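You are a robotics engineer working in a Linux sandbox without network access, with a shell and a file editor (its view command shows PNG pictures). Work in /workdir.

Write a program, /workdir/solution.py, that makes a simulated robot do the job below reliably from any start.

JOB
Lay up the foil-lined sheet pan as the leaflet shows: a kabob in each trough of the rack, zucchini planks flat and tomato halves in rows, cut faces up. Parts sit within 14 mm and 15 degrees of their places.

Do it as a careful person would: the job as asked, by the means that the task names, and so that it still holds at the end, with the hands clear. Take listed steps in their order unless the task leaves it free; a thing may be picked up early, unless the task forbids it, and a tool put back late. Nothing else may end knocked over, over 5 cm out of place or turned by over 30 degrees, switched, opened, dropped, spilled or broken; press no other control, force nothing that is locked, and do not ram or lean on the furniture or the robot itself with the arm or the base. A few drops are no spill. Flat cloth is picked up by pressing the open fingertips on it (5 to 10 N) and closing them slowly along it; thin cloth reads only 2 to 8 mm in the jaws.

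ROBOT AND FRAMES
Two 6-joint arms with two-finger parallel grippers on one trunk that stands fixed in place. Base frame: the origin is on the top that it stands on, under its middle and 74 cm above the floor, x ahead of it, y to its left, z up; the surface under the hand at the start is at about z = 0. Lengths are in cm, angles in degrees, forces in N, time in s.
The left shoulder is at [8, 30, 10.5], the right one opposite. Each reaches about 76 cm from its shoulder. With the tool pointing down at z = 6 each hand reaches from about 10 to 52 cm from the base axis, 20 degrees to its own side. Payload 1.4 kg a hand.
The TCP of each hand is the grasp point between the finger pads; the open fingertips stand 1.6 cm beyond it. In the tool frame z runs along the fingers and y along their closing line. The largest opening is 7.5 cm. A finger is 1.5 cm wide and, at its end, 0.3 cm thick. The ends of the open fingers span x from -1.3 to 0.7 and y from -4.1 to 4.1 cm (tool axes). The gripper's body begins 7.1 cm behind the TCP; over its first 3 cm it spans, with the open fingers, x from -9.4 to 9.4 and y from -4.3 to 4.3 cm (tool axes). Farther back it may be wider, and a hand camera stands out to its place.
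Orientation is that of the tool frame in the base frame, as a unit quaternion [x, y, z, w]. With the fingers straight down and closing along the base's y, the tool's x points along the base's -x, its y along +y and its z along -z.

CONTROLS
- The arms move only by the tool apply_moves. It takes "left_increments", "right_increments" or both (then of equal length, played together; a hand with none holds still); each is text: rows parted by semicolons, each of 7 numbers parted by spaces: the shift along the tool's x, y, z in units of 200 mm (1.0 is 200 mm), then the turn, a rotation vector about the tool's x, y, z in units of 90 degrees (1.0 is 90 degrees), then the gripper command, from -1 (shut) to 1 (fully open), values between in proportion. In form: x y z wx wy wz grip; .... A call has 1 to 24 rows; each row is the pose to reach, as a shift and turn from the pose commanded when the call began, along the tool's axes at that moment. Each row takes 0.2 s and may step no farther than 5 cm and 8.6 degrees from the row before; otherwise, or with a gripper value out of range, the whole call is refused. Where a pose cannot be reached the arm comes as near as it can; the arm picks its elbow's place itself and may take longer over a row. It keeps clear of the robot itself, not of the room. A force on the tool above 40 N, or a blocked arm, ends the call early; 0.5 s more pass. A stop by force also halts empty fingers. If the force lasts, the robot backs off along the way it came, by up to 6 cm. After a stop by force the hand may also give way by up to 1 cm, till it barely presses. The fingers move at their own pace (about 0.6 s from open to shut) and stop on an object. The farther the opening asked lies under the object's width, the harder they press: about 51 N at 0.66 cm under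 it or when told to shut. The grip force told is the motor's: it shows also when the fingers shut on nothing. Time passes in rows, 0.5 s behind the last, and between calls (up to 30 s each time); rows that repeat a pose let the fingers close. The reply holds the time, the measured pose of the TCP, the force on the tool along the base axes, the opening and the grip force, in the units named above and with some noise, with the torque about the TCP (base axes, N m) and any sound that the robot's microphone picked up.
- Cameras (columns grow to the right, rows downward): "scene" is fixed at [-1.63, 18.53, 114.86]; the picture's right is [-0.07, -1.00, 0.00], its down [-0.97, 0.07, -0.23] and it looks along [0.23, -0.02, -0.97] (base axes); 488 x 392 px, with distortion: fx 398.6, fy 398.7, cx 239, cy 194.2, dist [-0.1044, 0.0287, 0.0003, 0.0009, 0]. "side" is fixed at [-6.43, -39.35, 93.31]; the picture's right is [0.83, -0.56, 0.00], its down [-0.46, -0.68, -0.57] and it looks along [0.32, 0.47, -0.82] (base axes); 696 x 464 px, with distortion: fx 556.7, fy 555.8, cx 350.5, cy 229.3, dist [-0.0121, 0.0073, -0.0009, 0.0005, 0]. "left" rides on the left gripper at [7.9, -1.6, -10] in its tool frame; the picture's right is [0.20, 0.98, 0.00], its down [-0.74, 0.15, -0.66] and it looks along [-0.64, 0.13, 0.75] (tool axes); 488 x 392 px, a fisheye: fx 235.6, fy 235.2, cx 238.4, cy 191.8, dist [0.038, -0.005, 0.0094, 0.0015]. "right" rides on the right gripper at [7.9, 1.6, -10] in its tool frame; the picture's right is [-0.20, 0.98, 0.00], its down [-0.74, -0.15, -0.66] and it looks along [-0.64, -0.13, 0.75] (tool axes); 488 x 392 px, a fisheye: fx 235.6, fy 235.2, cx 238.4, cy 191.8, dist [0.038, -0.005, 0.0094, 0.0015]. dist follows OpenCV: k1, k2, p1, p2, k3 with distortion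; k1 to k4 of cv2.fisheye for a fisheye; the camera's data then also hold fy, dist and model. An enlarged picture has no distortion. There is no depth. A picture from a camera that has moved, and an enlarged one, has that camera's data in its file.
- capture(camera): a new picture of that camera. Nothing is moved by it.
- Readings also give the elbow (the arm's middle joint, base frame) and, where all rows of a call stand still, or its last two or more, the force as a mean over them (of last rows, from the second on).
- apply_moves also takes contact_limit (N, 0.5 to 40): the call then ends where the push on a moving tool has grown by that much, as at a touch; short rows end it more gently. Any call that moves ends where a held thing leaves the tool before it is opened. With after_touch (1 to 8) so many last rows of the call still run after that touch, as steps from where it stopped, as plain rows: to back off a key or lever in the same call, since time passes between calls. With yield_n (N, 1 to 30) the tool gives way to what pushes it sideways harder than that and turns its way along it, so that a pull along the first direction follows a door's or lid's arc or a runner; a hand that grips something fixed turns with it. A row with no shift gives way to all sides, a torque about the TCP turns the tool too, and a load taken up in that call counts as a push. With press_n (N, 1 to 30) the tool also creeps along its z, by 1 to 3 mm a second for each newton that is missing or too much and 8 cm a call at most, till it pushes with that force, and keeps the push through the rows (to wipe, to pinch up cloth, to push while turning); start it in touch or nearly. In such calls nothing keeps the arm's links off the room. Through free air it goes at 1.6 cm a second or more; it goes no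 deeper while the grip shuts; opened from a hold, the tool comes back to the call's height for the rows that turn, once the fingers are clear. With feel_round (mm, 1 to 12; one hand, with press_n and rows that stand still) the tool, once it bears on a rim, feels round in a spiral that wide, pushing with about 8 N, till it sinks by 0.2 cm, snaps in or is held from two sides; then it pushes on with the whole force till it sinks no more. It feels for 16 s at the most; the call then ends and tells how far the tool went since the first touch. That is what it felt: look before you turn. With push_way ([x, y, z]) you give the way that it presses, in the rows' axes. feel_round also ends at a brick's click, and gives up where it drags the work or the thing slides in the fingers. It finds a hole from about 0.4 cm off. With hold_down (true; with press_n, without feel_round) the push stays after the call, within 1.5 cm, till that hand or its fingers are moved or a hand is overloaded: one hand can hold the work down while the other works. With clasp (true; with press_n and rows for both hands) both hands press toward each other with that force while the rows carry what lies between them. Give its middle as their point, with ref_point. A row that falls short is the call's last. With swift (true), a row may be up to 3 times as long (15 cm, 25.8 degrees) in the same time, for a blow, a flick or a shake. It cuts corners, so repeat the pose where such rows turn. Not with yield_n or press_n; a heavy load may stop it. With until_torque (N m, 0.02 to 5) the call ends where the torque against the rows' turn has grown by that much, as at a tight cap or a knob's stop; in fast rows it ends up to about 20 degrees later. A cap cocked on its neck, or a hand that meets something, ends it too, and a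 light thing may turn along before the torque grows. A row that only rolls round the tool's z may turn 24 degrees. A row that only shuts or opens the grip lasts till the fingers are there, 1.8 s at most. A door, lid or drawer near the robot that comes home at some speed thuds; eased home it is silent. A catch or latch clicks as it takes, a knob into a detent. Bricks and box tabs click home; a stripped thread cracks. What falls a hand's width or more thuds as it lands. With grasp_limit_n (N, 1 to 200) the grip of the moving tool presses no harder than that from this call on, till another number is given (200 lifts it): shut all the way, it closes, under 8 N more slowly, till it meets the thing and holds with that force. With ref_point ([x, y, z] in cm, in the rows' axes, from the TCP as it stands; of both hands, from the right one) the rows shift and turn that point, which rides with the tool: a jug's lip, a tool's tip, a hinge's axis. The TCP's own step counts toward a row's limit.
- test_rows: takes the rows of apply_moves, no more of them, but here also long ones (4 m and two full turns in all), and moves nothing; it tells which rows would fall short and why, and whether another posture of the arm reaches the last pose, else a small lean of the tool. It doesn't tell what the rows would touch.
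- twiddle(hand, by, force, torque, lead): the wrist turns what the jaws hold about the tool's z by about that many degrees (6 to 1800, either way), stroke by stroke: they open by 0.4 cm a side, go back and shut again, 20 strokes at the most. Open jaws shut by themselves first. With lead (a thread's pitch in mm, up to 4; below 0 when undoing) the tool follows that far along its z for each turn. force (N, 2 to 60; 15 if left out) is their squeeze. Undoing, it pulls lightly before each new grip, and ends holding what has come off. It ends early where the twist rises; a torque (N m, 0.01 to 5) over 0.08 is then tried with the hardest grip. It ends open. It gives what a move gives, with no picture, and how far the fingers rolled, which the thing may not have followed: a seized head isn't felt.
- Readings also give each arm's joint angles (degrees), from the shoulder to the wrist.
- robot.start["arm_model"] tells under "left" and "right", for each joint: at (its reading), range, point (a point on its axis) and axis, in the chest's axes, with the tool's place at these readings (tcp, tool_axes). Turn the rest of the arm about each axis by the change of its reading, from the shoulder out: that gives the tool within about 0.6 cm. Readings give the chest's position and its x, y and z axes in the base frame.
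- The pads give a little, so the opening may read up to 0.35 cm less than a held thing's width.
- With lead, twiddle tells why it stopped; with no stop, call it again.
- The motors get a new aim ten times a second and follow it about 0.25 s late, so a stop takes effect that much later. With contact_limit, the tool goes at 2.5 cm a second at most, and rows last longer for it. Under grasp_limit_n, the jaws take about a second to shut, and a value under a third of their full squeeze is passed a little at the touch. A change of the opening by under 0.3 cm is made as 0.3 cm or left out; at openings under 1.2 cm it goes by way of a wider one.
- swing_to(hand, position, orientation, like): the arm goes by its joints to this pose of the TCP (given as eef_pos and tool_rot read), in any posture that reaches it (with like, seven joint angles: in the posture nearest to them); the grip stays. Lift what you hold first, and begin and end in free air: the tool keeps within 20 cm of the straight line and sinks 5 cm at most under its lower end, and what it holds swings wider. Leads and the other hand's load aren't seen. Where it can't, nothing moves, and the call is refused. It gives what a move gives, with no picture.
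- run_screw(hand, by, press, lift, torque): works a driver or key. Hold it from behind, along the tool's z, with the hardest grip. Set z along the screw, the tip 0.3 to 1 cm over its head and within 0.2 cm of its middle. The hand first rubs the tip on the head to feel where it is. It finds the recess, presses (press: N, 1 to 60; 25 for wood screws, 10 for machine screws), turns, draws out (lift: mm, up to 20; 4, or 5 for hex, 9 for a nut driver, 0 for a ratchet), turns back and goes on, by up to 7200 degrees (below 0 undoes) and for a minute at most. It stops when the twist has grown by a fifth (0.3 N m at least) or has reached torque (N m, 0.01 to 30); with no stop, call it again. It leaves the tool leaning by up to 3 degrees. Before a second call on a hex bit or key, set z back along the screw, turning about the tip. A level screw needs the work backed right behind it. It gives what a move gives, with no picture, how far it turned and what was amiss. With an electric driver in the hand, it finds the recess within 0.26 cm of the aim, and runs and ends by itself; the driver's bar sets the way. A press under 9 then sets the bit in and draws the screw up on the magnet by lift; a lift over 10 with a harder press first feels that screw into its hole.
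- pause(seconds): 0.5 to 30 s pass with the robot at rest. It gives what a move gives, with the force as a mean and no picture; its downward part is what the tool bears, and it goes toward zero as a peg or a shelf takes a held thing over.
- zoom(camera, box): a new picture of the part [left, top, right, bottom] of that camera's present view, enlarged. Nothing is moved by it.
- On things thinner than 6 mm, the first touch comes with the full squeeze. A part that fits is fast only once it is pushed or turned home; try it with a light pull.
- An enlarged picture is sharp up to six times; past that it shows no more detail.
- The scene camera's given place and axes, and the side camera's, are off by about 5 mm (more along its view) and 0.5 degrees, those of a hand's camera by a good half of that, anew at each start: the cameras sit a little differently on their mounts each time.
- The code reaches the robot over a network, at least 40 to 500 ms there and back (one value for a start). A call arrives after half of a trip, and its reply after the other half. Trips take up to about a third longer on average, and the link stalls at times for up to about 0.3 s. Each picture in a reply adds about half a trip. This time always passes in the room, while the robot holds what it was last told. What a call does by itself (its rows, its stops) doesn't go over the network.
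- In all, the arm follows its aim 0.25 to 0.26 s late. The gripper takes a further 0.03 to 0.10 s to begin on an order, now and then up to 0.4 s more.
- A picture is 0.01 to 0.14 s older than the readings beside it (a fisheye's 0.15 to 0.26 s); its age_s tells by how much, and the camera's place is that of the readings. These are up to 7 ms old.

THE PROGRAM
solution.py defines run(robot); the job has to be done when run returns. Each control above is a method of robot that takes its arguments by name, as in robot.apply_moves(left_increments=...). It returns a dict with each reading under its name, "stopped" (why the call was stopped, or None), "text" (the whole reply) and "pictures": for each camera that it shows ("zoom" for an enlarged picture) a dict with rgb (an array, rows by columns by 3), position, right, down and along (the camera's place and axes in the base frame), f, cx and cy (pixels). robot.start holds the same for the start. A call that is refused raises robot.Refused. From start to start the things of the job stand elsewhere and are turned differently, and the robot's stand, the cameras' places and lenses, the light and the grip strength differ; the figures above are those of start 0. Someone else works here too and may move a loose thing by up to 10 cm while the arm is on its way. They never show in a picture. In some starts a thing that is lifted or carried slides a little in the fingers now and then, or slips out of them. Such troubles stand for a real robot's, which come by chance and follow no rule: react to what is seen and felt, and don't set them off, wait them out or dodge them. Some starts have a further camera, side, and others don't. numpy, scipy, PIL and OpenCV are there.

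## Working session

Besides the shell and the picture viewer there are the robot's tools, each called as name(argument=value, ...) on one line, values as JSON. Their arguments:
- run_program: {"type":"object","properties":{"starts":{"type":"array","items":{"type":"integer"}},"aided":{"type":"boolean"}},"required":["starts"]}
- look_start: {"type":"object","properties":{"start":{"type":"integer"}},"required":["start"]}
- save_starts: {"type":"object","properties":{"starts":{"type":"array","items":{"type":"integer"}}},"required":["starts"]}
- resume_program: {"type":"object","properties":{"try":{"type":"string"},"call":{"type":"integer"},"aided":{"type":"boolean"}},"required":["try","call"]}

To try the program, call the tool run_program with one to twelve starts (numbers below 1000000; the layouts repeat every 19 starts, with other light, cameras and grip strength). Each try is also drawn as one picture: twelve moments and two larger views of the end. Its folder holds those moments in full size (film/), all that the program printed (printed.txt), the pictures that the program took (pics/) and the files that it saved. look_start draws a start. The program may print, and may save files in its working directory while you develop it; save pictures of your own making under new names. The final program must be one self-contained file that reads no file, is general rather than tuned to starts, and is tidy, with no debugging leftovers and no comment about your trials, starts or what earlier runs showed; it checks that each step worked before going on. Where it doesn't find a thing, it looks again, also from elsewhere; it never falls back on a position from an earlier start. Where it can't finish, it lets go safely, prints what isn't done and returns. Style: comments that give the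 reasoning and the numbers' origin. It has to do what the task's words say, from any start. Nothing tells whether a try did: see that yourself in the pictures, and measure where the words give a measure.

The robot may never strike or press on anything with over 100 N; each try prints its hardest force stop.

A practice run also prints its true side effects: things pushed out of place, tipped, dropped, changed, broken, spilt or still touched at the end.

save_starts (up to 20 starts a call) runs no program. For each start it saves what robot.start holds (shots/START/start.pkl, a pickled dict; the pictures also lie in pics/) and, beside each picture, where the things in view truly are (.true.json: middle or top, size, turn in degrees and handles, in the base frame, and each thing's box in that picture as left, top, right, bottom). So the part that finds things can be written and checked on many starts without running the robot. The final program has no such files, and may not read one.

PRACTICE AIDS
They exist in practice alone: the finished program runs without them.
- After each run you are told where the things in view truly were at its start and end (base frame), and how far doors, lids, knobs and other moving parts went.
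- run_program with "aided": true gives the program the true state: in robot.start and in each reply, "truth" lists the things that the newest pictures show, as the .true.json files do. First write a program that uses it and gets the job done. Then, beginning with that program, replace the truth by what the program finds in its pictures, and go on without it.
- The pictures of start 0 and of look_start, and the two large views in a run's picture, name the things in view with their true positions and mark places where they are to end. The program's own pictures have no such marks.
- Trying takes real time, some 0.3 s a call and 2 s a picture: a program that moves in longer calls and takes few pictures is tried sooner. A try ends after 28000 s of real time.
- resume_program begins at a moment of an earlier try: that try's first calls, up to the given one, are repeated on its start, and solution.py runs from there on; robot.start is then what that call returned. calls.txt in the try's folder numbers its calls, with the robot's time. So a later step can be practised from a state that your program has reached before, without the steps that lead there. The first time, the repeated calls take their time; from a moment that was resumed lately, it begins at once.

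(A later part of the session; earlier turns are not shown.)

```bash
cd /workdir && cat src/p0*.py src/p1*.py src/p2*.py
```

```text
"""Lay up the sheet pan as its leaflet shows: rack, kabobs, zucchini planks, tomato halves.

The work goes in rounds. With both arms parked, the scene camera tells where everything lies; the
first part of the leaflet's order that is not yet in its place is then moved by one hand. A part
that was shifted by someone, slipped or landed badly is simply met again in the next round.

The arms' readings are off by millimetres and degrees, so each hand finds its true pose by fitting
the outlines of the surveyed things to its own picture, and learns its error as it goes.

Lengths are in cm. Angles are in degrees, except in rotation vectors (radians). All places are in
the base frame as the scene camera sees it.
"""
import collections
import contextlib
import copy
import functools
import itertools

import cv2
import numpy as np
from scipy.spatial.transform import Rotation

# ---------------------------------------------------------------- geometry

UP = np.array([0., 0., 1.])


def turn(vector):
    return Rotation.from_rotvec(np.array(vector, float)).as_matrix()


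def turn_vector(R):
    return Rotation.from_matrix(R).as_rotvec()


def about(axis, degrees):
    """Rotation about base axis 0, 1 or 2."""
    c, s = np.cos(np.radians(degrees)), np.sin(np.radians(degrees))
    i, j = (axis + 1) % 3, (axis + 2) % 3
    R = np.eye(3)
    R[i, i], R[i, j], R[j, i], R[j, j] = c, -s, s, c
    return R


def wrap(degrees, period=360):
    return (degrees + period / 2) % period - period / 2


def heading(vector):
    return np.degrees(np.arctan2(vector[1], vector[0]))


def norm(vectors):
    return np.linalg.norm(vectors, axis=-1)


def grid(*axes):
    return np.array(list(itertools.product(*axes)), float)


def ramp(value, low, high):
    return np.clip((value - low) / (high - low), 0, 1)


# ---------------------------------------------------------------- the things

def ring(radius, z):
    a = np.radians(np.arange(0, 360, 15))
    return np.c_[radius * np.cos(a), radius * np.sin(a), np.full(len(a), z)]


def rounded(a, b, radius, z):
    return np.array([[sx * (a - radius + radius * np.cos(t)), sy * (b - radius + radius * np.sin(t)), z]
                     for sx in (1, -1) for sy in (1, -1) for t in np.radians([0, 30, 60, 90])])


# Convex hulls about each thing's middle, as measured in close pictures. x runs along a kabob or a
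# plank, and across the short side of the pan and the platters.
HULL = {
    'tomato': np.vstack([ring(r, 1.15 - d) for d, r in ((0, 2.4), (.7, 2.35), (1.4, 2.), (2., 1.5), (2.3, 1.))]),
    'plank': np.array([[x + .12 * y * s * k, y * s * k, .9 - d] for s in (1, -1)
                       for d, k in ((0, 1), (.6, .97), (1.2, .83), (1.8, .55))
                       for x, y in ((-4.43, 1.75), (0, 1.83), (4.43, 1.75))]),
    'kabob': np.vstack([ring(r, s * x)[:, ::-1] for s in (1, -1)
                        for x, r in ((0, 1.55), (3, 1.5), (4.1, 1.25), (4.8, .8), (5.2, .15))]),
    'rack': grid((-6.2, 6.2), (-9.4, 9.4), (-1.3, 1.3)),
    'platter': np.vstack([rounded(11.5, 14.5, 1.8, .6), rounded(11.5, 14.5, 1.8, .4), rounded(10.7, 13.7, 1.5, -.6)]),
    'pan': np.vstack([rounded(12.3, 17.2, 1.8, 1.), rounded(12.3, 17.2, 1.8, .5), rounded(10.5, 15.3, 1.5, -1.2)]),
    # A folded card, about the middle of its front foot; x points to the wall behind it.
    'leaflet': np.array([[x, y, z] for x, z in ((0, 0), (15.3, 26.5), (19.3, 0)) for y in (-21, 21)]),
}
HALF_HEIGHT = {kind: -points[:, 2].min() for kind, points in HULL.items()}
COLOUR = {'tomato': 'red', 'kabob': 'red', 'plank': 'green', 'rack': 'sharp', 'fingers': 'sharp',
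          'pan': 'pale', 'platter': 'pale', 'leaflet': 'pale'}
FOOD = ('kabob', 'plank', 'tomato')
STEPS = ('rack', *FOOD)         # in the leaflet's order

# The rack is four open half-pipes along its x between two end plates.
ROWS = np.array([7.08, 2.36, -2.36, -7.08])
RIM_HALF, RIM_Z, TROUGH_Z = 1.45, .25, -.35

# The points on which each thing may rest.
UNDERSIDE = {
    'tomato': HULL['tomato'][48:],
    'plank': np.vstack([grid(np.linspace(-4.3, 4.3, 21), (-y, y), [z]) for y, z in ((1, -.9), (1.5, -.3))]),
    'kabob': np.array([[x, 0, np.interp(abs(x), (2.5, 4.1, 4.8), (-1.55, -1.25, -.8))] for x in np.linspace(-4.8, 4.8, 25)]),
    'rack': np.vstack([grid((-6.1, 6.1), np.linspace(-9.4, 9.4, 41), [-1.3]), grid(np.linspace(-5.5, 5.5, 21), ROWS, [-.6])]),
}
# Half sizes, heights of floor and rim, and from how far inside the edge to how far the wall slopes.
TRAYS = {'platter': (11.5, 14.5, .4, 1.2, (.7, 1.6)), 'pan': (12.3, 17.2, .4, 2.4, (1.2, 2.))}

# A finger's two edges as its hand's camera sees them, from the tip up, with the jaws wide open
# (tool axes; averaged over many pictures).
FINGER_EDGES = np.array([[[-.37, 3.75, 1.54], [-1.49, 3.75, .34], [-2.43, 3.75, -.96], [-3.15, 3.75, -2.36]],
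                         [[.53, 4.11, 1.54], [.53, 4.31, .34], [.53, 4.56, -.96], [.53, 5.13, -2.36]]])

# Things that are found by straight edges: the ends of each edge, and the points to look at per edge.
LINES = {
    'rack': (np.array([[[-5.4, y + s * RIM_HALF, RIM_Z], [5.4, y + s * RIM_HALF, RIM_Z]] for y in ROWS for s in (1, -1)]
                      + [[[s * 6.05, -9.4, 1.3], [s * 6.05, 9.4, 1.3]] for s in (1, -1)]), 10),
    'fingers': (np.array([edge[i:i + 2] * [1, s, 1] for edge in FINGER_EDGES for i in range(3) for s in (1, -1)]), 4),
}


class Thing:
    def __init__(self, kind, p, R):
        self.kind, self.p, self.R = kind, np.array(p, float), R

    @property
    def yaw(self):
        return heading(self.R[:, 0])

    def hull(self):
        return HULL[self.kind] @ self.R.T + self.p

    def local(self, points):
        return (points - self.p) @ self.R

    def moved(self, motion, pivot):
        """The thing after a shift (motion[:3]) and a turn (motion[3:]) about the pivot."""
        Q = turn(motion[3:])
        return Thing(self.kind, pivot + motion[:3] + Q @ (self.p - pivot), Q @ self.R)

    def outline(self, eye):
        """Points on the edges that show from the eye, and the edges' directions, anticlockwise."""
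        if self.kind in LINES:
            ends, count = LINES[self.kind]
            a, b = np.split(ends @ self.R.T + self.p, 2, axis=1)
            points = a + (b - a) * (np.arange(count)[:, None] + .5) / count
            along = np.broadcast_to((b - a) / norm(b - a)[..., None], points.shape)
            return points.reshape(-1, 3), along.reshape(-1, 3)
        corners = self.hull()
        if self.kind in FOOD:
            view, step = (self.p - eye) / norm(self.p - eye), .5
        else:
            view, step = -UP, 1.2
        u = np.cross(view, [.31, .72, .62])             # any direction that is not a line of sight
        u /= norm(u)
        rays = corners - eye
        flat = np.c_[rays @ u, rays @ np.cross(u, view)] / np.maximum(rays @ view, .4)[:, None]
        loop = corners[cv2.convexHull(flat.astype(np.float32), returnPoints=False)[:, 0]]
        loop = np.vstack([loop, loop[:1]])
        s = np.r_[0, np.cumsum(norm(np.diff(loop, axis=0)))]
        t = np.arange(step / 2, s[-1], step)
        behind, points, ahead = (np.stack([np.interp((t + d) % s[-1], s, loop[:, i]) for i in range(3)], 1)
                                 for d in (-.15, 0, .15))
        along = (ahead - behind) / norm(ahead - behind)[:, None]
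        if self.kind == 'leaflet':                      # higher up, the pale wall is behind it
            return points[points[:, 2] < 5], along[points[:, 2] < 5]
        return points, along


# ---------------------------------------------------------------- pictures

COUNTER = grid(range(-4, 67, 5), range(-60, 71, 5), [0])       # surely on the counter's top


def sample(image, uv):
    flat = uv.reshape(-1, uv.shape[-2], 2).astype(np.float32)
    return cv2.remap(image, flat[..., 0], flat[..., 1], cv2.INTER_LINEAR, borderValue=0).reshape(uv.shape[:-1])


def colour_maps(rgb, counter):
    """How red, how green and how pale (not wood) each pixel is, from 0 to 1.

    In logarithms of colour ratios, brightness drops out and a colour cast is a mere shift. Wood
    and all grey things lie on one line there, so the pixels that show the counter tell the shift.
    Meat lies 0.28 to one side of that line, tomato more, zucchini 0.26 to the other side; grey
    lies 0.45 along it from wood, and the blue platter 0.6.
    """
    smooth = cv2.GaussianBlur(rgb.astype(np.float32), (0, 0), .7)
    log = np.log(smooth + 8)
    u, v = log[..., 0] - log[..., 1], log[..., 2] - log[..., 1]
    across, along = .8 * u + .6 * v, .8 * v - .6 * u
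    lit = (smooth.max(2) > 40) & (smooth.max(2) < 245) & (np.abs(across) < .18)
    wood = lit & counter & (along < -.33)
    if wood.mean() > .03:
        across, along = across - np.median(across[wood]), along - np.median(along[wood])
    elif lit.any():
        across, along = across - np.median(across[lit]), along + .53    # wood's usual place
    return {'red': ramp(across, .07, .22),
            'green': ramp(-across - .25 * np.maximum(along - .15, 0), .05, .2),
            'pale': ramp(along, .08, .26),
            'across': across, 'along': along,
            'light': np.log(rgb.astype(np.float32).mean(2) + 30)}


class View:
    """A picture with its camera: a zoom (no distortion), a fixed camera or a hand's fisheye."""

    def __init__(self, picture):
        self.rgb = picture['rgb']
        self.P = np.array(picture['position'], float)
        u, _, v = np.linalg.svd(np.array([picture['right'], picture['down'], picture['along']], float).T)
        self.R = u @ v
        self.f = np.array([picture['f'], picture.get('fy', picture['f'])])
        self.c = np.array([picture['cx'], picture['cy']])
        self.fisheye = picture.get('model') == 'fisheye'
        self.dist = picture.get('dist')
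        self.free = np.ones(self.rgb.shape[:2], np.float32)     # 0 where the hand itself is in the way
        self.maps = colour_maps(self.rgb, self.paint(COUNTER) > 0)

    def placed(self, P, R):
        view = copy.copy(self)
        view.P, view.R = P, R
        return view

    def project(self, points):
        q = (points - self.P) @ self.R
        k = self.dist
        if self.fisheye:
            r = norm(q[..., :2]) + 1e-9
            t = np.minimum(np.arctan2(r, q[..., 2]), 1.5)       # far outside the picture anyway
            m = q[..., :2] * (t * np.polyval([*k[3::-1], 1], t * t) / r)[..., None]
        else:
            m = q[..., :2] / np.maximum(q[..., 2:], 1e-3)
            if k is not None:                           # the tangential terms are under 0.2 px
                m = m * np.polyval([k[4], k[1], k[0], 1], np.minimum((m * m).sum(-1), 1))[..., None]
        return m * self.f + self.c

    def margin(self, uv):
        """How many pixels inside the frame."""
        return np.minimum(uv, np.array(self.free.shape[::-1]) - 1 - uv).min(-1)

    def paint(self, points):
        """Mask of the convex hull of the points."""
        mask = np.zeros(self.free.shape, np.uint8)
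        cv2.fillConvexPoly(mask, cv2.convexHull(np.round(self.project(points)).clip(-9e3, 9e3).astype(np.int32)), 1)
        return mask

    def masked(self, points):
        """The view without what the points' convex hull covers, and 3 pixels round it."""
        view = copy.copy(self)
        view.free = self.free * (1 - cv2.dilate(self.paint(points), np.ones((7, 7), np.uint8)))
        return view

    def edges(self, colour, points, along, reach):
        """Looks across each outline point for its edge, about `reach` pixels to either side.

        Returns the outward normals, the edges' offsets in pixels, a belief from 0 to 1 in each,
        and which points can be seen at all.
        """
        uv = self.project(points)
        tangent = self.project(points + .05 * along) - uv
        tangent /= norm(tangent)[:, None] + 1e-9
        normal = np.c_[-tangent[:, 1], tangent[:, 0]]
        half, k = int(2.5 * reach) + 2, max(2, int(reach / 2))
        line = uv[:, None] + (np.arange(-half - k, half + k) + .5)[:, None] * normal[:, None]
        hidden = sample(self.free, line) < .99
        if colour == 'sharp':
            # Bare metal has no colour of its own: take any sudden change of brightness that
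            # keeps on along the line, which the foil's crinkles do not.
            light = np.mean([sample(self.maps['light'], line + d * tangent[:, None]) for d in range(-6, 7, 2)], 0)
            change = np.abs(np.diff(light, axis=1))
            change = cv2.GaussianBlur(change, (3, 1), .8) - cv2.blur(change, (9, 1))
            step = ramp(change[:, k - 1:1 - k], 0, .06)
        else:
            total = np.cumsum(np.pad(sample(self.maps[colour], line), ((0, 0), (1, 0))), 1)
            step = np.maximum(2 * total[:, k:-k] - total[:, :-2 * k] - total[:, 2 * k:], 0) / k
        blocked = np.cumsum(np.pad(hidden, ((0, 0), (1, 0))), 1)
        strength = (step * (blocked[:, 2 * k:] == blocked[:, :-2 * k])) ** 3
        offsets = np.arange(-half, half + 1)
        rated = strength * np.exp(-.5 * (offsets / reach) ** 2)
        peak = strength * (np.abs(offsets - offsets[rated.argmax(1)][:, None]) <= k)
        offset = (peak * offsets).sum(1) / (peak.sum(1) + 1e-9)
        best = rated.max(1)
        return normal, offset, best / (best + .03), ~hidden[:, half + k - 2:half + k + 2].any(1)

    def support(self, thing):
        """The share of the thing's visible outline that has an edge, and the share that is visible."""
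        points, along = thing.outline(self.P)
        _, offset, belief, seen = self.edges(COLOUR[thing.kind], points, along, 2)
        return (belief * np.exp(-.5 * (offset / 2) ** 2))[seen].sum() / max(seen.sum(), 1), seen.mean()


def fit(view, things, pivot, cov, reaches, start=None):
    """The rigid motion of the things about the pivot that lays their outlines on the picture's edges.

    cov is what is known of the motion beforehand. The search narrows over `reaches` (pixels).
    Returns the motion, the information that the picture gave on it, and a score for comparing fits.
    """
    motion = np.zeros(6) if start is None else start
    prior = np.linalg.inv(cov)
    for reach in reaches:
        rows, offsets, weights, score = [], [], [], 0
        for thing in things:
            colour = COLOUR[thing.kind]
            points, along = thing.moved(motion, pivot).outline(view.P)
            normal, offset, belief, seen = view.edges(colour, points, along, reach)
            uv = view.project(points)
            slope = np.stack([((view.project(points + .01 * d) - uv) * normal).sum(1) / .01 for d in np.eye(3)], 1)
            # Outlines are known to about 0.1 cm (food, rack) or 0.2 cm (foil, platters), and
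            # neighbouring points share their errors, so each counts as a quarter.
            noise = np.hypot(max(1, reach / 2), norm(slope) * (.15 if colour == 'pale' else .06))
            rows.append(np.c_[slope, np.cross(points - pivot - motion[:3], slope)] / noise[:, None])
            offsets.append(offset / noise)
            weights.append(belief * seen / 4)
            score += ((belief * np.exp(-.5 * (offset / noise / 1.3) ** 2) - .3) * seen).sum()
        J, offsets, weights = np.vstack(rows), np.concatenate(offsets), np.concatenate(weights)
        step = np.zeros(6)
        for _ in range(4):                              # reweighting lets false edges drop out
            w = weights / (1 + (offsets - J @ step) ** 2)
            information = J.T @ (J * w[:, None])
            step = np.linalg.solve(information + prior, J.T @ (w * offsets) - prior @ motion)
        motion = motion + step
    return motion, information, score - motion @ prior @ motion


def spread(shift, degrees):
    """Covariance of a motion from its standard deviations."""
    return np.diag(np.r_[np.ones(3) * shift, np.radians(np.ones(3) * degrees)] ** 2)


def best_fit(view, things, pivot, cov, tries):
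    """fit, begun from several guesses so that a neighbouring edge does not catch it."""
    guesses = np.random.default_rng(0).multivariate_normal(np.zeros(6), cov * .7, tries)
    guesses[0] = 0
    wide = np.sqrt(cov[:3, :3].trace() / 3) * view.f[0] / norm(pivot - view.P)
    reaches = np.geomspace(np.clip(1.3 * wide, 4, 14), 2.5, 5)
    rough = max((fit(view, things, pivot, cov, reaches, guess) for guess in guesses), key=lambda result: result[2])
    return fit(view, things, pivot, cov, (2, 2, 1.5), rough[0])
```

```bash
cd /workdir && cat src/p3*.py src/p4*.py
```

```text
# ---------------------------------------------------------------- finding things

class Chart:
    """A raster over the counter as far as the arms reach; rows run along x, columns along y."""
    LOW, HIGH = np.array([-16., -76.]), np.array([80., 88.])

    def __init__(self, cell, low=LOW, high=HIGH):
        self.cell, self.low = cell, np.array(low, float)
        self.shape = tuple(np.ceil((np.array(high) - self.low) / cell).astype(int))

    def place(self, index):
        return self.low + np.array(index) * self.cell

    def index(self, points):
        return np.clip(np.round((points[..., :2] - self.low) / self.cell).astype(int), 0, np.array(self.shape) - 1)

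    def points(self, z):
        return np.dstack([self.place(np.indices(self.shape).transpose(1, 2, 0)), np.full(self.shape, z)])

    def paint(self, points):
        mask = np.zeros(self.shape, np.uint8)
        corners = np.round((points[:, 1::-1] - self.low[::-1]) / self.cell * 8).astype(np.int32)
        cv2.fillConvexPoly(mask, cv2.convexHull(corners), 1, shift=3)
        return mask > 0

    def disc(self, radius):
        n = int(radius / self.cell + .5)
        return cv2.getStructuringElement(cv2.MORPH_ELLIPSE, (2 * n + 1, 2 * n + 1))

    def mosaic(self, views, names, z):
        """The views' maps laid on the plane at height z, each cell from the view it is deepest in,
        and which cells are seen at all."""
        points, depth = self.points(z), np.zeros(self.shape)
        out = {name: np.zeros(self.shape, np.float32) for name in names}
        for view in views:
            uv = view.project(points)
            margin = view.margin(uv) * (sample(view.free, uv) > .99)
            take = margin > depth
            depth[take] = margin[take]
            for name in names:
                out[name][take] = sample(view.maps[name], uv)[take]
        return out, depth > 0

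    def match(self, image, pattern, radius, yaws):
        """Best score and yaw per cell for a pattern (x, y -> weights) that is turned through the yaws."""
        n = int(radius / self.cell)
        x, y = np.mgrid[-n:n + 1, -n:n + 1] * self.cell
        best, best_yaw = np.full(self.shape, -9, np.float32), np.zeros(self.shape)
        for yaw in yaws:
            c, s = np.cos(np.radians(yaw)), np.sin(np.radians(yaw))
            score = cv2.filter2D(image, -1, pattern(c * x + s * y, c * y - s * x).astype(np.float32),
                                 borderType=cv2.BORDER_CONSTANT)
            best_yaw[score > best] = yaw
            best = np.maximum(best, score)
        return best, best_yaw

    def peaks(self, score, yaws, least, apart, most):
        score = score.copy()
        for _ in range(most):
            i = np.unravel_index(score.argmax(), self.shape)
            if score[i] < least:
                return
            yield self.place(i), yaws[i]
            cv2.circle(score, (int(i[1]), int(i[0])), int(apart / self.cell), -9, -1)


def box_pattern(a, b, radius, inner, outer, weight=1.):
    """A rounded box: the mean over a band inside its edge, less that over a band outside."""
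    def pattern(x, y):
        x, y = np.abs(x) - a + radius, np.abs(y) - b + radius
        d = np.hypot(np.maximum(x, 0), np.maximum(y, 0)) + np.minimum(np.maximum(x, y), 0) - radius
        inside, outside = (d > inner[0]) & (d < inner[1]), (d > outer[0]) & (d < outer[1])
        return inside / inside.sum() - weight * outside / outside.sum()
    return pattern


def leaflet_pattern(x, y):
    """The foot of the card: pale above its front edge, wood before it and beside its corners."""
    inside = (x > .3) & (x < 2) & (np.abs(y) < 20.5)
    before = (x < -.3) & (x > -2) & (np.abs(y) < 20.5)
    beside = (x > -.3) & (x < 2) & (np.abs(y) > 21.8) & (np.abs(y) < 25)
    return inside / inside.sum() - .7 * before / before.sum() - .3 * beside / beside.sum()


def clearest(views, thing):
    """The view that holds the thing deepest inside its frame."""
    return max(views, key=lambda view: np.sort(view.margin(view.project(thing.hull())))[len(HULL[thing.kind]) // 8])


def settle(views, thing, shift=.6, degrees=5):
    """The thing, slid and turned on its support to suit the picture, and its outline's support."""
    view = clearest(views, thing)
    cov = spread([shift, shift, .01], [.01, .01, degrees])
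    thing = thing.moved(fit(view, [thing], thing.p, cov, (5, 4, 3, 2, 1.5))[0], thing.p)
    support, seen = view.support(thing)
    return thing, support * min(1, seen / .6)


def find_fixtures(views):
    """The pan, the platters and the leaflet: large pale shapes on the wood."""
    chart = Chart(.5)
    pale = chart.mosaic(views, ['pale'], 1.2)[0]['pale']
    found = []
    for kind, pattern, radius, yaws, count in (
            ('pan', box_pattern(12.3, 17.2, 1.8, (-2, -.3), (.3, 1.8)), 24, range(-44, 45, 3), 1),
            ('platter', box_pattern(11.5, 14.5, 1.8, (-1.8, -.3), (.3, 1.8)), 21, range(0, 180, 3), 2),
            ('leaflet', leaflet_pattern, 26, range(-20, 21, 2), 1)):
        score, best_yaw = chart.match(pale, pattern, radius, yaws)
        for other in found:
            score[norm(chart.points(0)[..., :2] - other.p[:2]) < 13] = 0
            if kind == 'leaflet' and other.kind == 'pan':
                # It stands behind the pan; the foot of the wall behind it looks much the same.
                score[np.abs(chart.points(0)[..., 0] - other.p[0] - 20) > 14] = 0
        for xy, yaw in chart.peaks(score, best_yaw, .35, 18, count):
            found.append(settle(views, Thing(kind, [*xy, HALF_HEIGHT[kind]], about(2, yaw)), .8, 2)[0])
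    return found


def floor_at(things, points):
    """Height of what a thing would rest on: the counter, a platter, the pan or their rims."""
    z = np.zeros(points.shape[:-1])
    for thing in things:
        if thing.kind in TRAYS:
            a, b, floor, rim, slope = TRAYS[thing.kind]
            q = np.abs(thing.local(points))
            inside = np.minimum(a - q[..., 0], b - q[..., 1])
            z = np.maximum(z, (inside > 0) * (floor + (rim - floor) * (1 - ramp(inside, *slope))))
    return z


SLOPES = grid(*[np.linspace(-.4, .4, 41)] * 2)


def rest(things, kind, xy, yaw):
    """A thing of that kind lying there, as low as it can: tilted where an edge holds up one end."""
    thing = Thing(kind, [*xy, 0], about(2, yaw))
    under = UNDERSIDE[kind]
    points = under @ thing.R.T + thing.p
    z = floor_at(things, points)
    for rack in things:
        if rack.kind == 'rack' and kind != 'rack':
            x, y, _ = np.abs(rack.local(points)).T
            top = np.where(np.abs(y[:, None] - ROWS).min(1) < .8, TROUGH_Z, RIM_Z - .1)
            z = np.where((x < 6.3) & (y < 8.7), rack.p[2] + np.where(x > 5.85, 1.3, top), z)
    slopes = SLOPES if np.ptp(z) > .02 else np.zeros((1, 2))
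    heights = (z - under[:, 2] - slopes @ under[:, :2].T).max(1)
    best = (heights + .3 * norm(slopes)).argmin()       # in doubt, level
    return Thing(kind, [*xy, heights[best]], thing.R @ turn([slopes[best, 1], -slopes[best, 0], 0]))


def rack_cues(light, red, cell):
    """Maps of the signs that the rack's middle is at a cell, its troughs running down the rows.

    Bright streaks in the troughs are straight edges just like the rims, and stronger. So it also
    counts that the troughs are streaked and smooth (or hold kabobs) and the gaps between them are
    not, and that the end plates end where they should.
    """
    def cells(length):
        return int(length / cell) | 1

    def slope(image):
        return cv2.Sobel(image, -1, 1, 0, ksize=1) / cell

    def soften(strength, half):
        return strength / (strength + half)

    def mean_at(image, rows, columns, width=0):
        image = cv2.blur(image, (cells(width), 1))
        return np.mean([np.roll(image, (-round(r / cell), -round(c / cell)), (0, 1)) for r in rows for c in columns], 0)

    straight = np.abs(cv2.blur(slope(light), (1, cells(10))))
    sharp = cv2.dilate(np.maximum(straight - cv2.blur(straight, (cells(.7), 1)), 0), np.ones((1, cells(.25))))
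    across = slope(light.T).T
    rough = cv2.blur(soften(np.abs(cv2.GaussianBlur(across, (0, 0), .1 / cell)), .2) * (1 - red), (1, cells(9)))
    plates = soften(cv2.dilate(np.abs(cv2.blur(across, (cells(2.2), 1))), np.ones((cells(.4), 1))), .4)
    streaks = np.maximum(soften(straight, .4), cv2.blur(red, (1, cells(9))))
    gaps = (-9.4, -4.72, 0, 4.72, 9.4)
    return np.array([mean_at(soften(sharp, .2), [0], np.r_[ROWS - RIM_HALF, ROWS + RIM_HALF]),
                     mean_at(streaks, [0], ROWS, 2.8), mean_at(streaks, [0], gaps, 1.1),
                     mean_at(rough, [0], ROWS, 2.5), mean_at(rough, [0], gaps, 1.3),
                     mean_at(plates, (-6.05, 6.05), (-8.2, -4.7, 0, 4.7, 8.2)),
                     mean_at(plates, (-6.05, 6.05), (-10.9, 10.9))])


RACK_WEIGHTS = np.array([1, 1, -1, -2, 1.5, 1, -.5], np.float32)


def find_rack(views, fixtures, chart, yaws, expected=None):
    """The rack within the chart, and how well it matches. In doubt it is where it is expected."""
    maps = chart.mosaic(views, ['light', 'red'], 2.2)[0]
    size = int(np.hypot(*chart.shape))
    found = []
    for yaw in yaws:
        M = cv2.getRotationMatrix2D((chart.shape[1] / 2, chart.shape[0] / 2), -yaw, 1)
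        M[:, 2] += (size - np.array(chart.shape[::-1])) / 2
        turned = [cv2.warpAffine(image, M, (size, size), borderMode=cv2.BORDER_REPLICATE) for image in maps.values()]
        score = np.tensordot(RACK_WEIGHTS, rack_cues(*turned, chart.cell), 1)
        if expected is not None:
            at = M @ [*chart.index(expected.p)[::-1], 1]
            score += cv2.circle(np.zeros_like(score), (int(at[0]), int(at[1])), int(.7 / chart.cell), .25, -1)
        _, best, _, at = cv2.minMaxLoc(score)
        found.append((best, chart.place((cv2.invertAffineTransform(M) @ [*at, 1])[::-1]), yaw))
    best, xy, yaw = max(found, key=lambda item: item[0])
    return settle(views, rest(fixtures, 'rack', xy, yaw), .15, 1)[0], best


def find_food(views, fixtures):
    """Every kabob, plank and tomato in sight, and the points that the red-checked towel covers."""
    chart = Chart(.25)
    for card in fixtures:
        if card.kind == 'leaflet':                      # it hides things, and its drawings have the food's colours
            views = [view.masked(card.hull()) for view in views]
    maps, seen = chart.mosaic(views, ['red', 'green'], 2.)
    candidates = []
    for kind, pattern, yaws in (
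            ('tomato', box_pattern(2.4, 2.4, 2.4, (-9, -.4), (.5, 1.1), .7), [0]),
            ('kabob', box_pattern(5.2, 1.55, 1.55, (-9, -.3), (.4, 1.), .7), range(0, 180, 10)),
            ('plank', box_pattern(4.5, 1.85, .3, (-9, -.3), (.3, .9), .7), range(0, 180, 10))):
        image = maps[COLOUR[kind]]
        score, best_yaw = chart.match(image, pattern, 7, yaws)
        for xy, yaw in chart.peaks(score, best_yaw, .3, 3.2, 14):
            thing, support = settle(views, rest(fixtures, kind, xy, yaw))
            area = chart.paint(thing.p + (thing.hull() - thing.p) * .85)
            fill = image[area].sum() / max(seen[area].sum(), .4 * area.sum(), 1)
            candidates.append((support * fill, rest(fixtures, kind, thing.p[:2], thing.yaw)))
    food, taken = [], np.zeros(chart.shape, bool)
    for quality, thing in sorted(candidates, key=lambda item: -item[0]):
        area = chart.paint(thing.hull())
        # Food rates 0.6 to 0.9, the towel's red checks 0.25 at most.
        if quality > .36 and taken[area].mean() < .4:
            thing.q = quality                                                                  #D
            food.append(thing)
            taken |= area
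    beside = cv2.dilate(taken.astype(np.uint8), chart.disc(2.5)) > 0
    for pan in fixtures:
        if pan.kind == 'pan':                           # the foil mirrors what lies on it
            beside |= chart.paint(pan.hull())
    red = cv2.morphologyEx(((maps['red'] > .6) & ~beside).astype(np.uint8), cv2.MORPH_OPEN, chart.disc(.5))
    count, labels, stats, _ = cv2.connectedComponentsWithStats(cv2.morphologyEx(red, cv2.MORPH_CLOSE, chart.disc(2)))
    large = [i for i in range(1, count) if stats[i, cv2.CC_STAT_AREA] * chart.cell ** 2 > 60]
    return food, chart.points(0)[np.isin(labels, large) & ~beside]

# ---------------------------------------------------------------- the arms

# Measures of an arm, from robot.start["arm_model"]: the foot's axis, the links from the shoulder
# out, the TCP's offset from the roll axis, and the elbow's reading when the arm is straight.
FOOT_AXIS = {'left': np.array([6., 30., 10.5]), 'right': np.array([6., -30., 10.5])}
SHOULDER, UPPER, FORE, WRIST, HAND, TCP_OFFSET, STRAIGHT = 2., 26.4, 25.22, 7.39, 16.65, 4.39, 13.77
DOWN = np.diag([-1., 1., -1.])
OPEN, TIP = 7.5, 1.6


def tool_axes(yaw, tilt=0, lean=0):
    """The tool pointing down, its camera behind it as seen along yaw. Tilt swings the fingers
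    forward, lean swings them to the side."""
    return about(2, yaw) @ about(0, lean) @ about(1, -tilt) @ DOWN


def tool_angles(R):
    yaw, lean, tilt = Rotation.from_matrix(R @ DOWN).as_euler('ZXY', degrees=True)
    return yaw, -tilt, lean


def posture(side, p, R):
    """For a tool pose: the six joint angles, and a point on each joint's axis with its direction.

    A pose that is too far away gives the straight arm.
    """
    wrist = p - HAND * R[:, 2] - TCP_OFFSET * R[:, 0]
    x, y, z = wrist - FOOT_AXIS[side]
    azimuth = heading((x, y))
    plane = about(2, azimuth)
    local = plane.T @ R
    pitch = np.arctan2(local[0, 2], local[2, 2]) % (2 * np.pi)
    r, h = np.hypot(x, y) - SHOULDER - WRIST * np.sin(pitch), z - WRIST * np.cos(pitch)
    bend = np.arccos(np.clip((r * r + h * h - UPPER ** 2 - FORE ** 2) / (2 * UPPER * FORE), -1, 1))
    lift = np.arctan2(r, h) - np.arctan2(FORE * np.sin(bend), UPPER + FORE * np.cos(bend))
    level = np.array([np.cos(pitch), 0, -np.sin(pitch)])
    roll = np.arctan2(level @ local[:, 1], level @ local[:, 0])
    angles = np.degrees([lift, bend, pitch - lift - bend, np.arcsin(np.clip(local[1, 2], -1, 1)), roll])
    a = np.array([np.pi / 2, lift, lift + bend, pitch - np.pi / 2])
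    links = np.c_[np.sin(a), np.zeros(4), np.cos(a)] @ plane.T
    points = FOOT_AXIS[side] + np.cumsum(links[:3] * [[SHOULDER], [UPPER], [FORE]], 0)
    return (np.r_[azimuth, angles + [0, STRAIGHT, -STRAIGHT, 0, 0]],
            np.vstack([FOOT_AXIS[side], points, wrist, wrist]),
            np.array([UP, plane[:, 1], plane[:, 1], plane[:, 1], links[3], R[:, 2]]))


# The joints' ranges less about 4 degrees; the elbow also keeps from straightening.
JOINT_LOW, JOINT_HIGH = np.array([-144, -80, 21, -85, -82, -114]), np.array([144, 112, 168, 85, 82, 114])


def error_basis(side, p, R):
    """How the tool's true pose departs from its reading, per unit of each likely cause.

    The causes: an offset at each joint, a sag at four of them in step with the hand's weight, a
    shift of the camera on its mount, and a shift and turn of the scene camera's frame.
    """
    _, points, axes = posture(side, p, R)
    joints = np.c_[np.cross(axes, p - points), axes]
    weight = (np.cross(p - 12 * R[:, 2] - 4 * R[:, 0] - points, -UP) * axes).sum(1) / 30
    frame = np.c_[np.cross(np.eye(3), p - [35, 0, 0]), np.eye(3)]
    return np.vstack([joints, (joints * weight[:, None])[1:5], np.c_[R.T, np.zeros((3, 3))], np.eye(6)[:3], frame]).T


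CAUSE_SIZES = np.r_[np.radians([1, 1, 1, 2, 2, 2, .7, .7, .7, .7]), .3, .3, .3, .8, .8, .3, np.radians([.3, .3, .5])]
UNEXPLAINED = spread(.17, .6)       # what those causes leave over from one posture to the next


def finger_points(opening):
    """Points on both fingers (tool axes). Each level: z, x from and to, thickness."""
    levels = ((1.6, -.2, .7, .33), (.8, -.9, .7, .46), (0, -1.6, .7, .6), (-1.1, -2.4, .7, .85),
              (-2.5, -3.1, .7, 1.4), (-3.9, -3.7, .8, 1.9), (-5.3, -4.8, .9, 2.5))
    return np.array([[x, s * (opening / 2 + y), z] for z, low, high, thick in levels
                     for x in np.linspace(low, high, 4) for y in (0, thick) for s in (1, -1)])


# The gripper's body, its camera and the wrist's motors (tool axes).
BODY = np.vstack([grid((-9.4, -7, -4.4, -2, .7), (-4.4, -2.2, 0, 2.2, 4.4), (-6.6, -10)),
                  grid((3.5, 6.5, 9.4), (-3.4, 0, 3.4), (-8.3, -12)),
                  grid((-8.4, -4.4, -.4), (-4, 0, 4), (-14, -18))])


class Stopped(Exception):
    """A move ended early: the hand met something, or lost what it held."""


class Hand:
    """One arm. Poses given to it and told by it are true ones, not readings."""

    def __init__(self, robot, side):
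        self.robot, self.side = robot, side
        self.grip = 1.
        self.take(robot.start)
        self.information, self.evidence = np.diag(CAUSE_SIZES ** -2), np.zeros(len(CAUSE_SIZES))
        self.causes = np.zeros(len(CAUSE_SIZES))
        self.last_look = self.p, self.R, np.zeros(6)
        self.finger_shifts = []

    def take(self, reply):
        self.p = np.array(reply[self.side + '_eef_pos'], float)
        self.R = Rotation.from_quat(reply[self.side + '_tool_rot']).as_matrix()
        self.width, self.force = reply[self.side + '_grip_width'], reply[self.side + '_gripper_force']
        self.reply = reply                                                                     #D

    def error(self, p, R):
        """True pose less reading. Near the last look, what that look left unexplained counts too."""
        seen_p, seen_R, rest = self.last_look
        near = np.exp(-(norm(p - seen_p) / 15) ** 2 - ((R - seen_R) ** 2).sum() / .8)
        return error_basis(self.side, p, R) @ self.causes + near * rest

    def finger_shift(self):
        """Where the fingers are from where the camera's given mount would have them."""
        return np.median(self.finger_shifts, 0) if self.finger_shifts else np.zeros(3)

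    def pose(self):
        error = self.error(self.p, self.R)
        R = turn(error[3:]) @ self.R
        return self.p + error[:3] + R @ self.finger_shift(), R

    def reading_for(self, p, R, rounds=2):
        p = p - R @ self.finger_shift()
        read_p, read_R = p, R
        for _ in range(rounds):
            error = self.error(read_p, read_R)
            read_p, read_R = p - error[:3], turn(-error[3:]) @ R
        return read_p, read_R

    def strain(self, p, R):
        """A cost for coming near the joints' limits; infinite if the pose is out of reach."""
        angles = posture(self.side, *self.reading_for(p, R, 1))[0]
        room = np.minimum(angles - JOINT_LOW, JOINT_HIGH - angles)
        return np.inf if room.min() < 0 else (np.maximum(1 - room / [10, 10, 25, 6, 10, 10], 0) ** 2).sum()

    def station(self, azimuth, radius, z, yaw=0):
        """An upright pose by its place round the arm's foot; angles count outwards."""
        sign = 1 if self.side == 'left' else -1
        return (np.r_[FOOT_AXIS[self.side][:2] + radius * about(2, sign * azimuth)[:2, 0], z],
                tool_axes(sign * (azimuth + yaw)))

    def rows(self, readings):
        return '; '.join(' '.join(f'{value:.5f}' for value in
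                                  (*((p - self.p) @ self.R / 20), *(turn_vector(self.R.T @ R) / (np.pi / 2)), self.grip))
                         for p, R in readings)

    def send(self, readings, **options):
        try:
            reply = self.robot.apply_moves(**{self.side + '_increments': self.rows(readings)}, **options)
        except self.robot.Refused as refusal:
            raise Stopped(f'a move was refused ({refusal})') from refusal
        self.take(reply)
        if reply['stopped']:
            raise Stopped(str(reply['stopped']).split('): ', 1)[-1].split(';')[0])

    def follow(self, poses, step=3.5, **options):
        """Moves through the poses, `step` cm or 1.8 times as many degrees a row.

        Rows count from the last command, which the soft arm misses by a little. Counting them
        from the reading instead carries that miss over, so that it cancels.
        """
        goals = [self.reading_for(p, R) for p, R in poses]
        while goals:
            readings, (p, R) = [], (self.p, self.R)
            while goals and len(readings) < 23:
                shift, swing = goals[0][0] - p, turn_vector(R.T @ goals[0][1])
                count = np.ceil(max(norm(shift) / step, np.degrees(norm(swing)) / (1.8 * step), 1e-6))
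                p, R = p + shift / count, R @ turn(swing / count)
                readings.append((p, R))
                if count == 1:
                    goals.pop(0)
            self.send(readings + readings[-1:], **options)

    def arrive(self, p, R, within, step=3.5, **options):
        """Moves straight to the pose, and again while the joints' friction leaves it short."""
        for _ in range(3):
            self.follow([(p, R)], step, **options)
            if norm(self.pose()[0] - p) < within:
                break

    def jaws(self, opening):
        """Sets the opening, and waits for the fingers, which at times start late."""
        self.grip = float(np.clip(2 * opening / OPEN - 1, -1, 1))
        self.send([(self.p, self.R)])
        if abs(self.width - opening) > .15:
            self.take(self.robot.pause(seconds=.6))

    def holds(self):
        """Whether the jaws press on something; empty, they read under 0.7 N."""
        for _ in range(2):
            if self.force > 1.2:
                return True
            self.take(self.robot.pause(seconds=.5))
        return False

    def picture(self):
        """The hand camera's view in the tool's own frame, with the gripper masked out."""
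        view = View(self.robot.capture(camera=self.side)['pictures'][self.side])
        view = view.placed((view.P - self.p) @ self.R, self.R.T @ view.R)
        if self.grip == 1 and len(self.finger_shifts) < 9:
            self.finger_shifts.append(best_fit(view, [Thing('fingers', np.zeros(3), np.eye(3))],
                                               np.zeros(3), spread(.3, .2), 4)[0][:3])
        fingers = finger_points(self.width) + self.finger_shift()
        rows, columns = np.indices(view.free.shape)
        hidden = (view.paint(fingers[::2]) | view.paint(fingers[1::2])
                  | view.paint(grid((.8, -5), np.linspace(-5, 5, 5), (-5.6, -13)))
                  | (np.hypot(rows - view.c[1], columns - view.c[0]) > 272))       # the lens's dark corners
        view.free = 1 - cv2.dilate(hidden, np.ones((3, 3), np.uint8)).astype(np.float32)
        return view

    def in_room(self, view):
        """A view from picture(), placed where the camera is believed to be."""
        p, R = self.pose()
        return view.placed(p + R @ (view.P - self.finger_shift()), R @ view.R)

    def locate(self, view, things):
        """Corrects the hand's pose by where it sees the things, and learns from the correction."""
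        basis = error_basis(self.side, self.p, self.R)
        cov = basis @ np.linalg.solve(self.information, basis.T) + UNEXPLAINED
        self.last_look = self.p, self.R, np.zeros(6)
        expected, p = basis @ self.causes, self.pose()[0]
        view = self.in_room(view)
        near = [thing for thing in things if norm(thing.p - view.P) < 48 and thing.kind != 'leaflet'
                and view.support(thing)[1] > .08]
        if not near:
            return False
        motion, seen, score = best_fit(view, near, p, cov, 12 if cov[:3, :3].trace() > .5 else 4)
        dbg_locate(self, view, near, motion, p, score, cov)                                    #D
        if score < 4:                                   # about a dozen outline points that agree
            return False
        # Things that seem moved one way mean a hand that is off the other way.
        blur = np.linalg.inv(np.eye(6) + seen @ UNEXPLAINED)
        self.information += basis.T @ blur @ seen @ basis
        self.evidence += basis.T @ blur @ (seen @ expected - (seen + np.linalg.inv(cov)) @ motion)
        self.causes = np.linalg.solve(self.information, self.evidence)
        self.last_look = self.p, self.R, expected - motion - basis @ self.causes
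        return True
```

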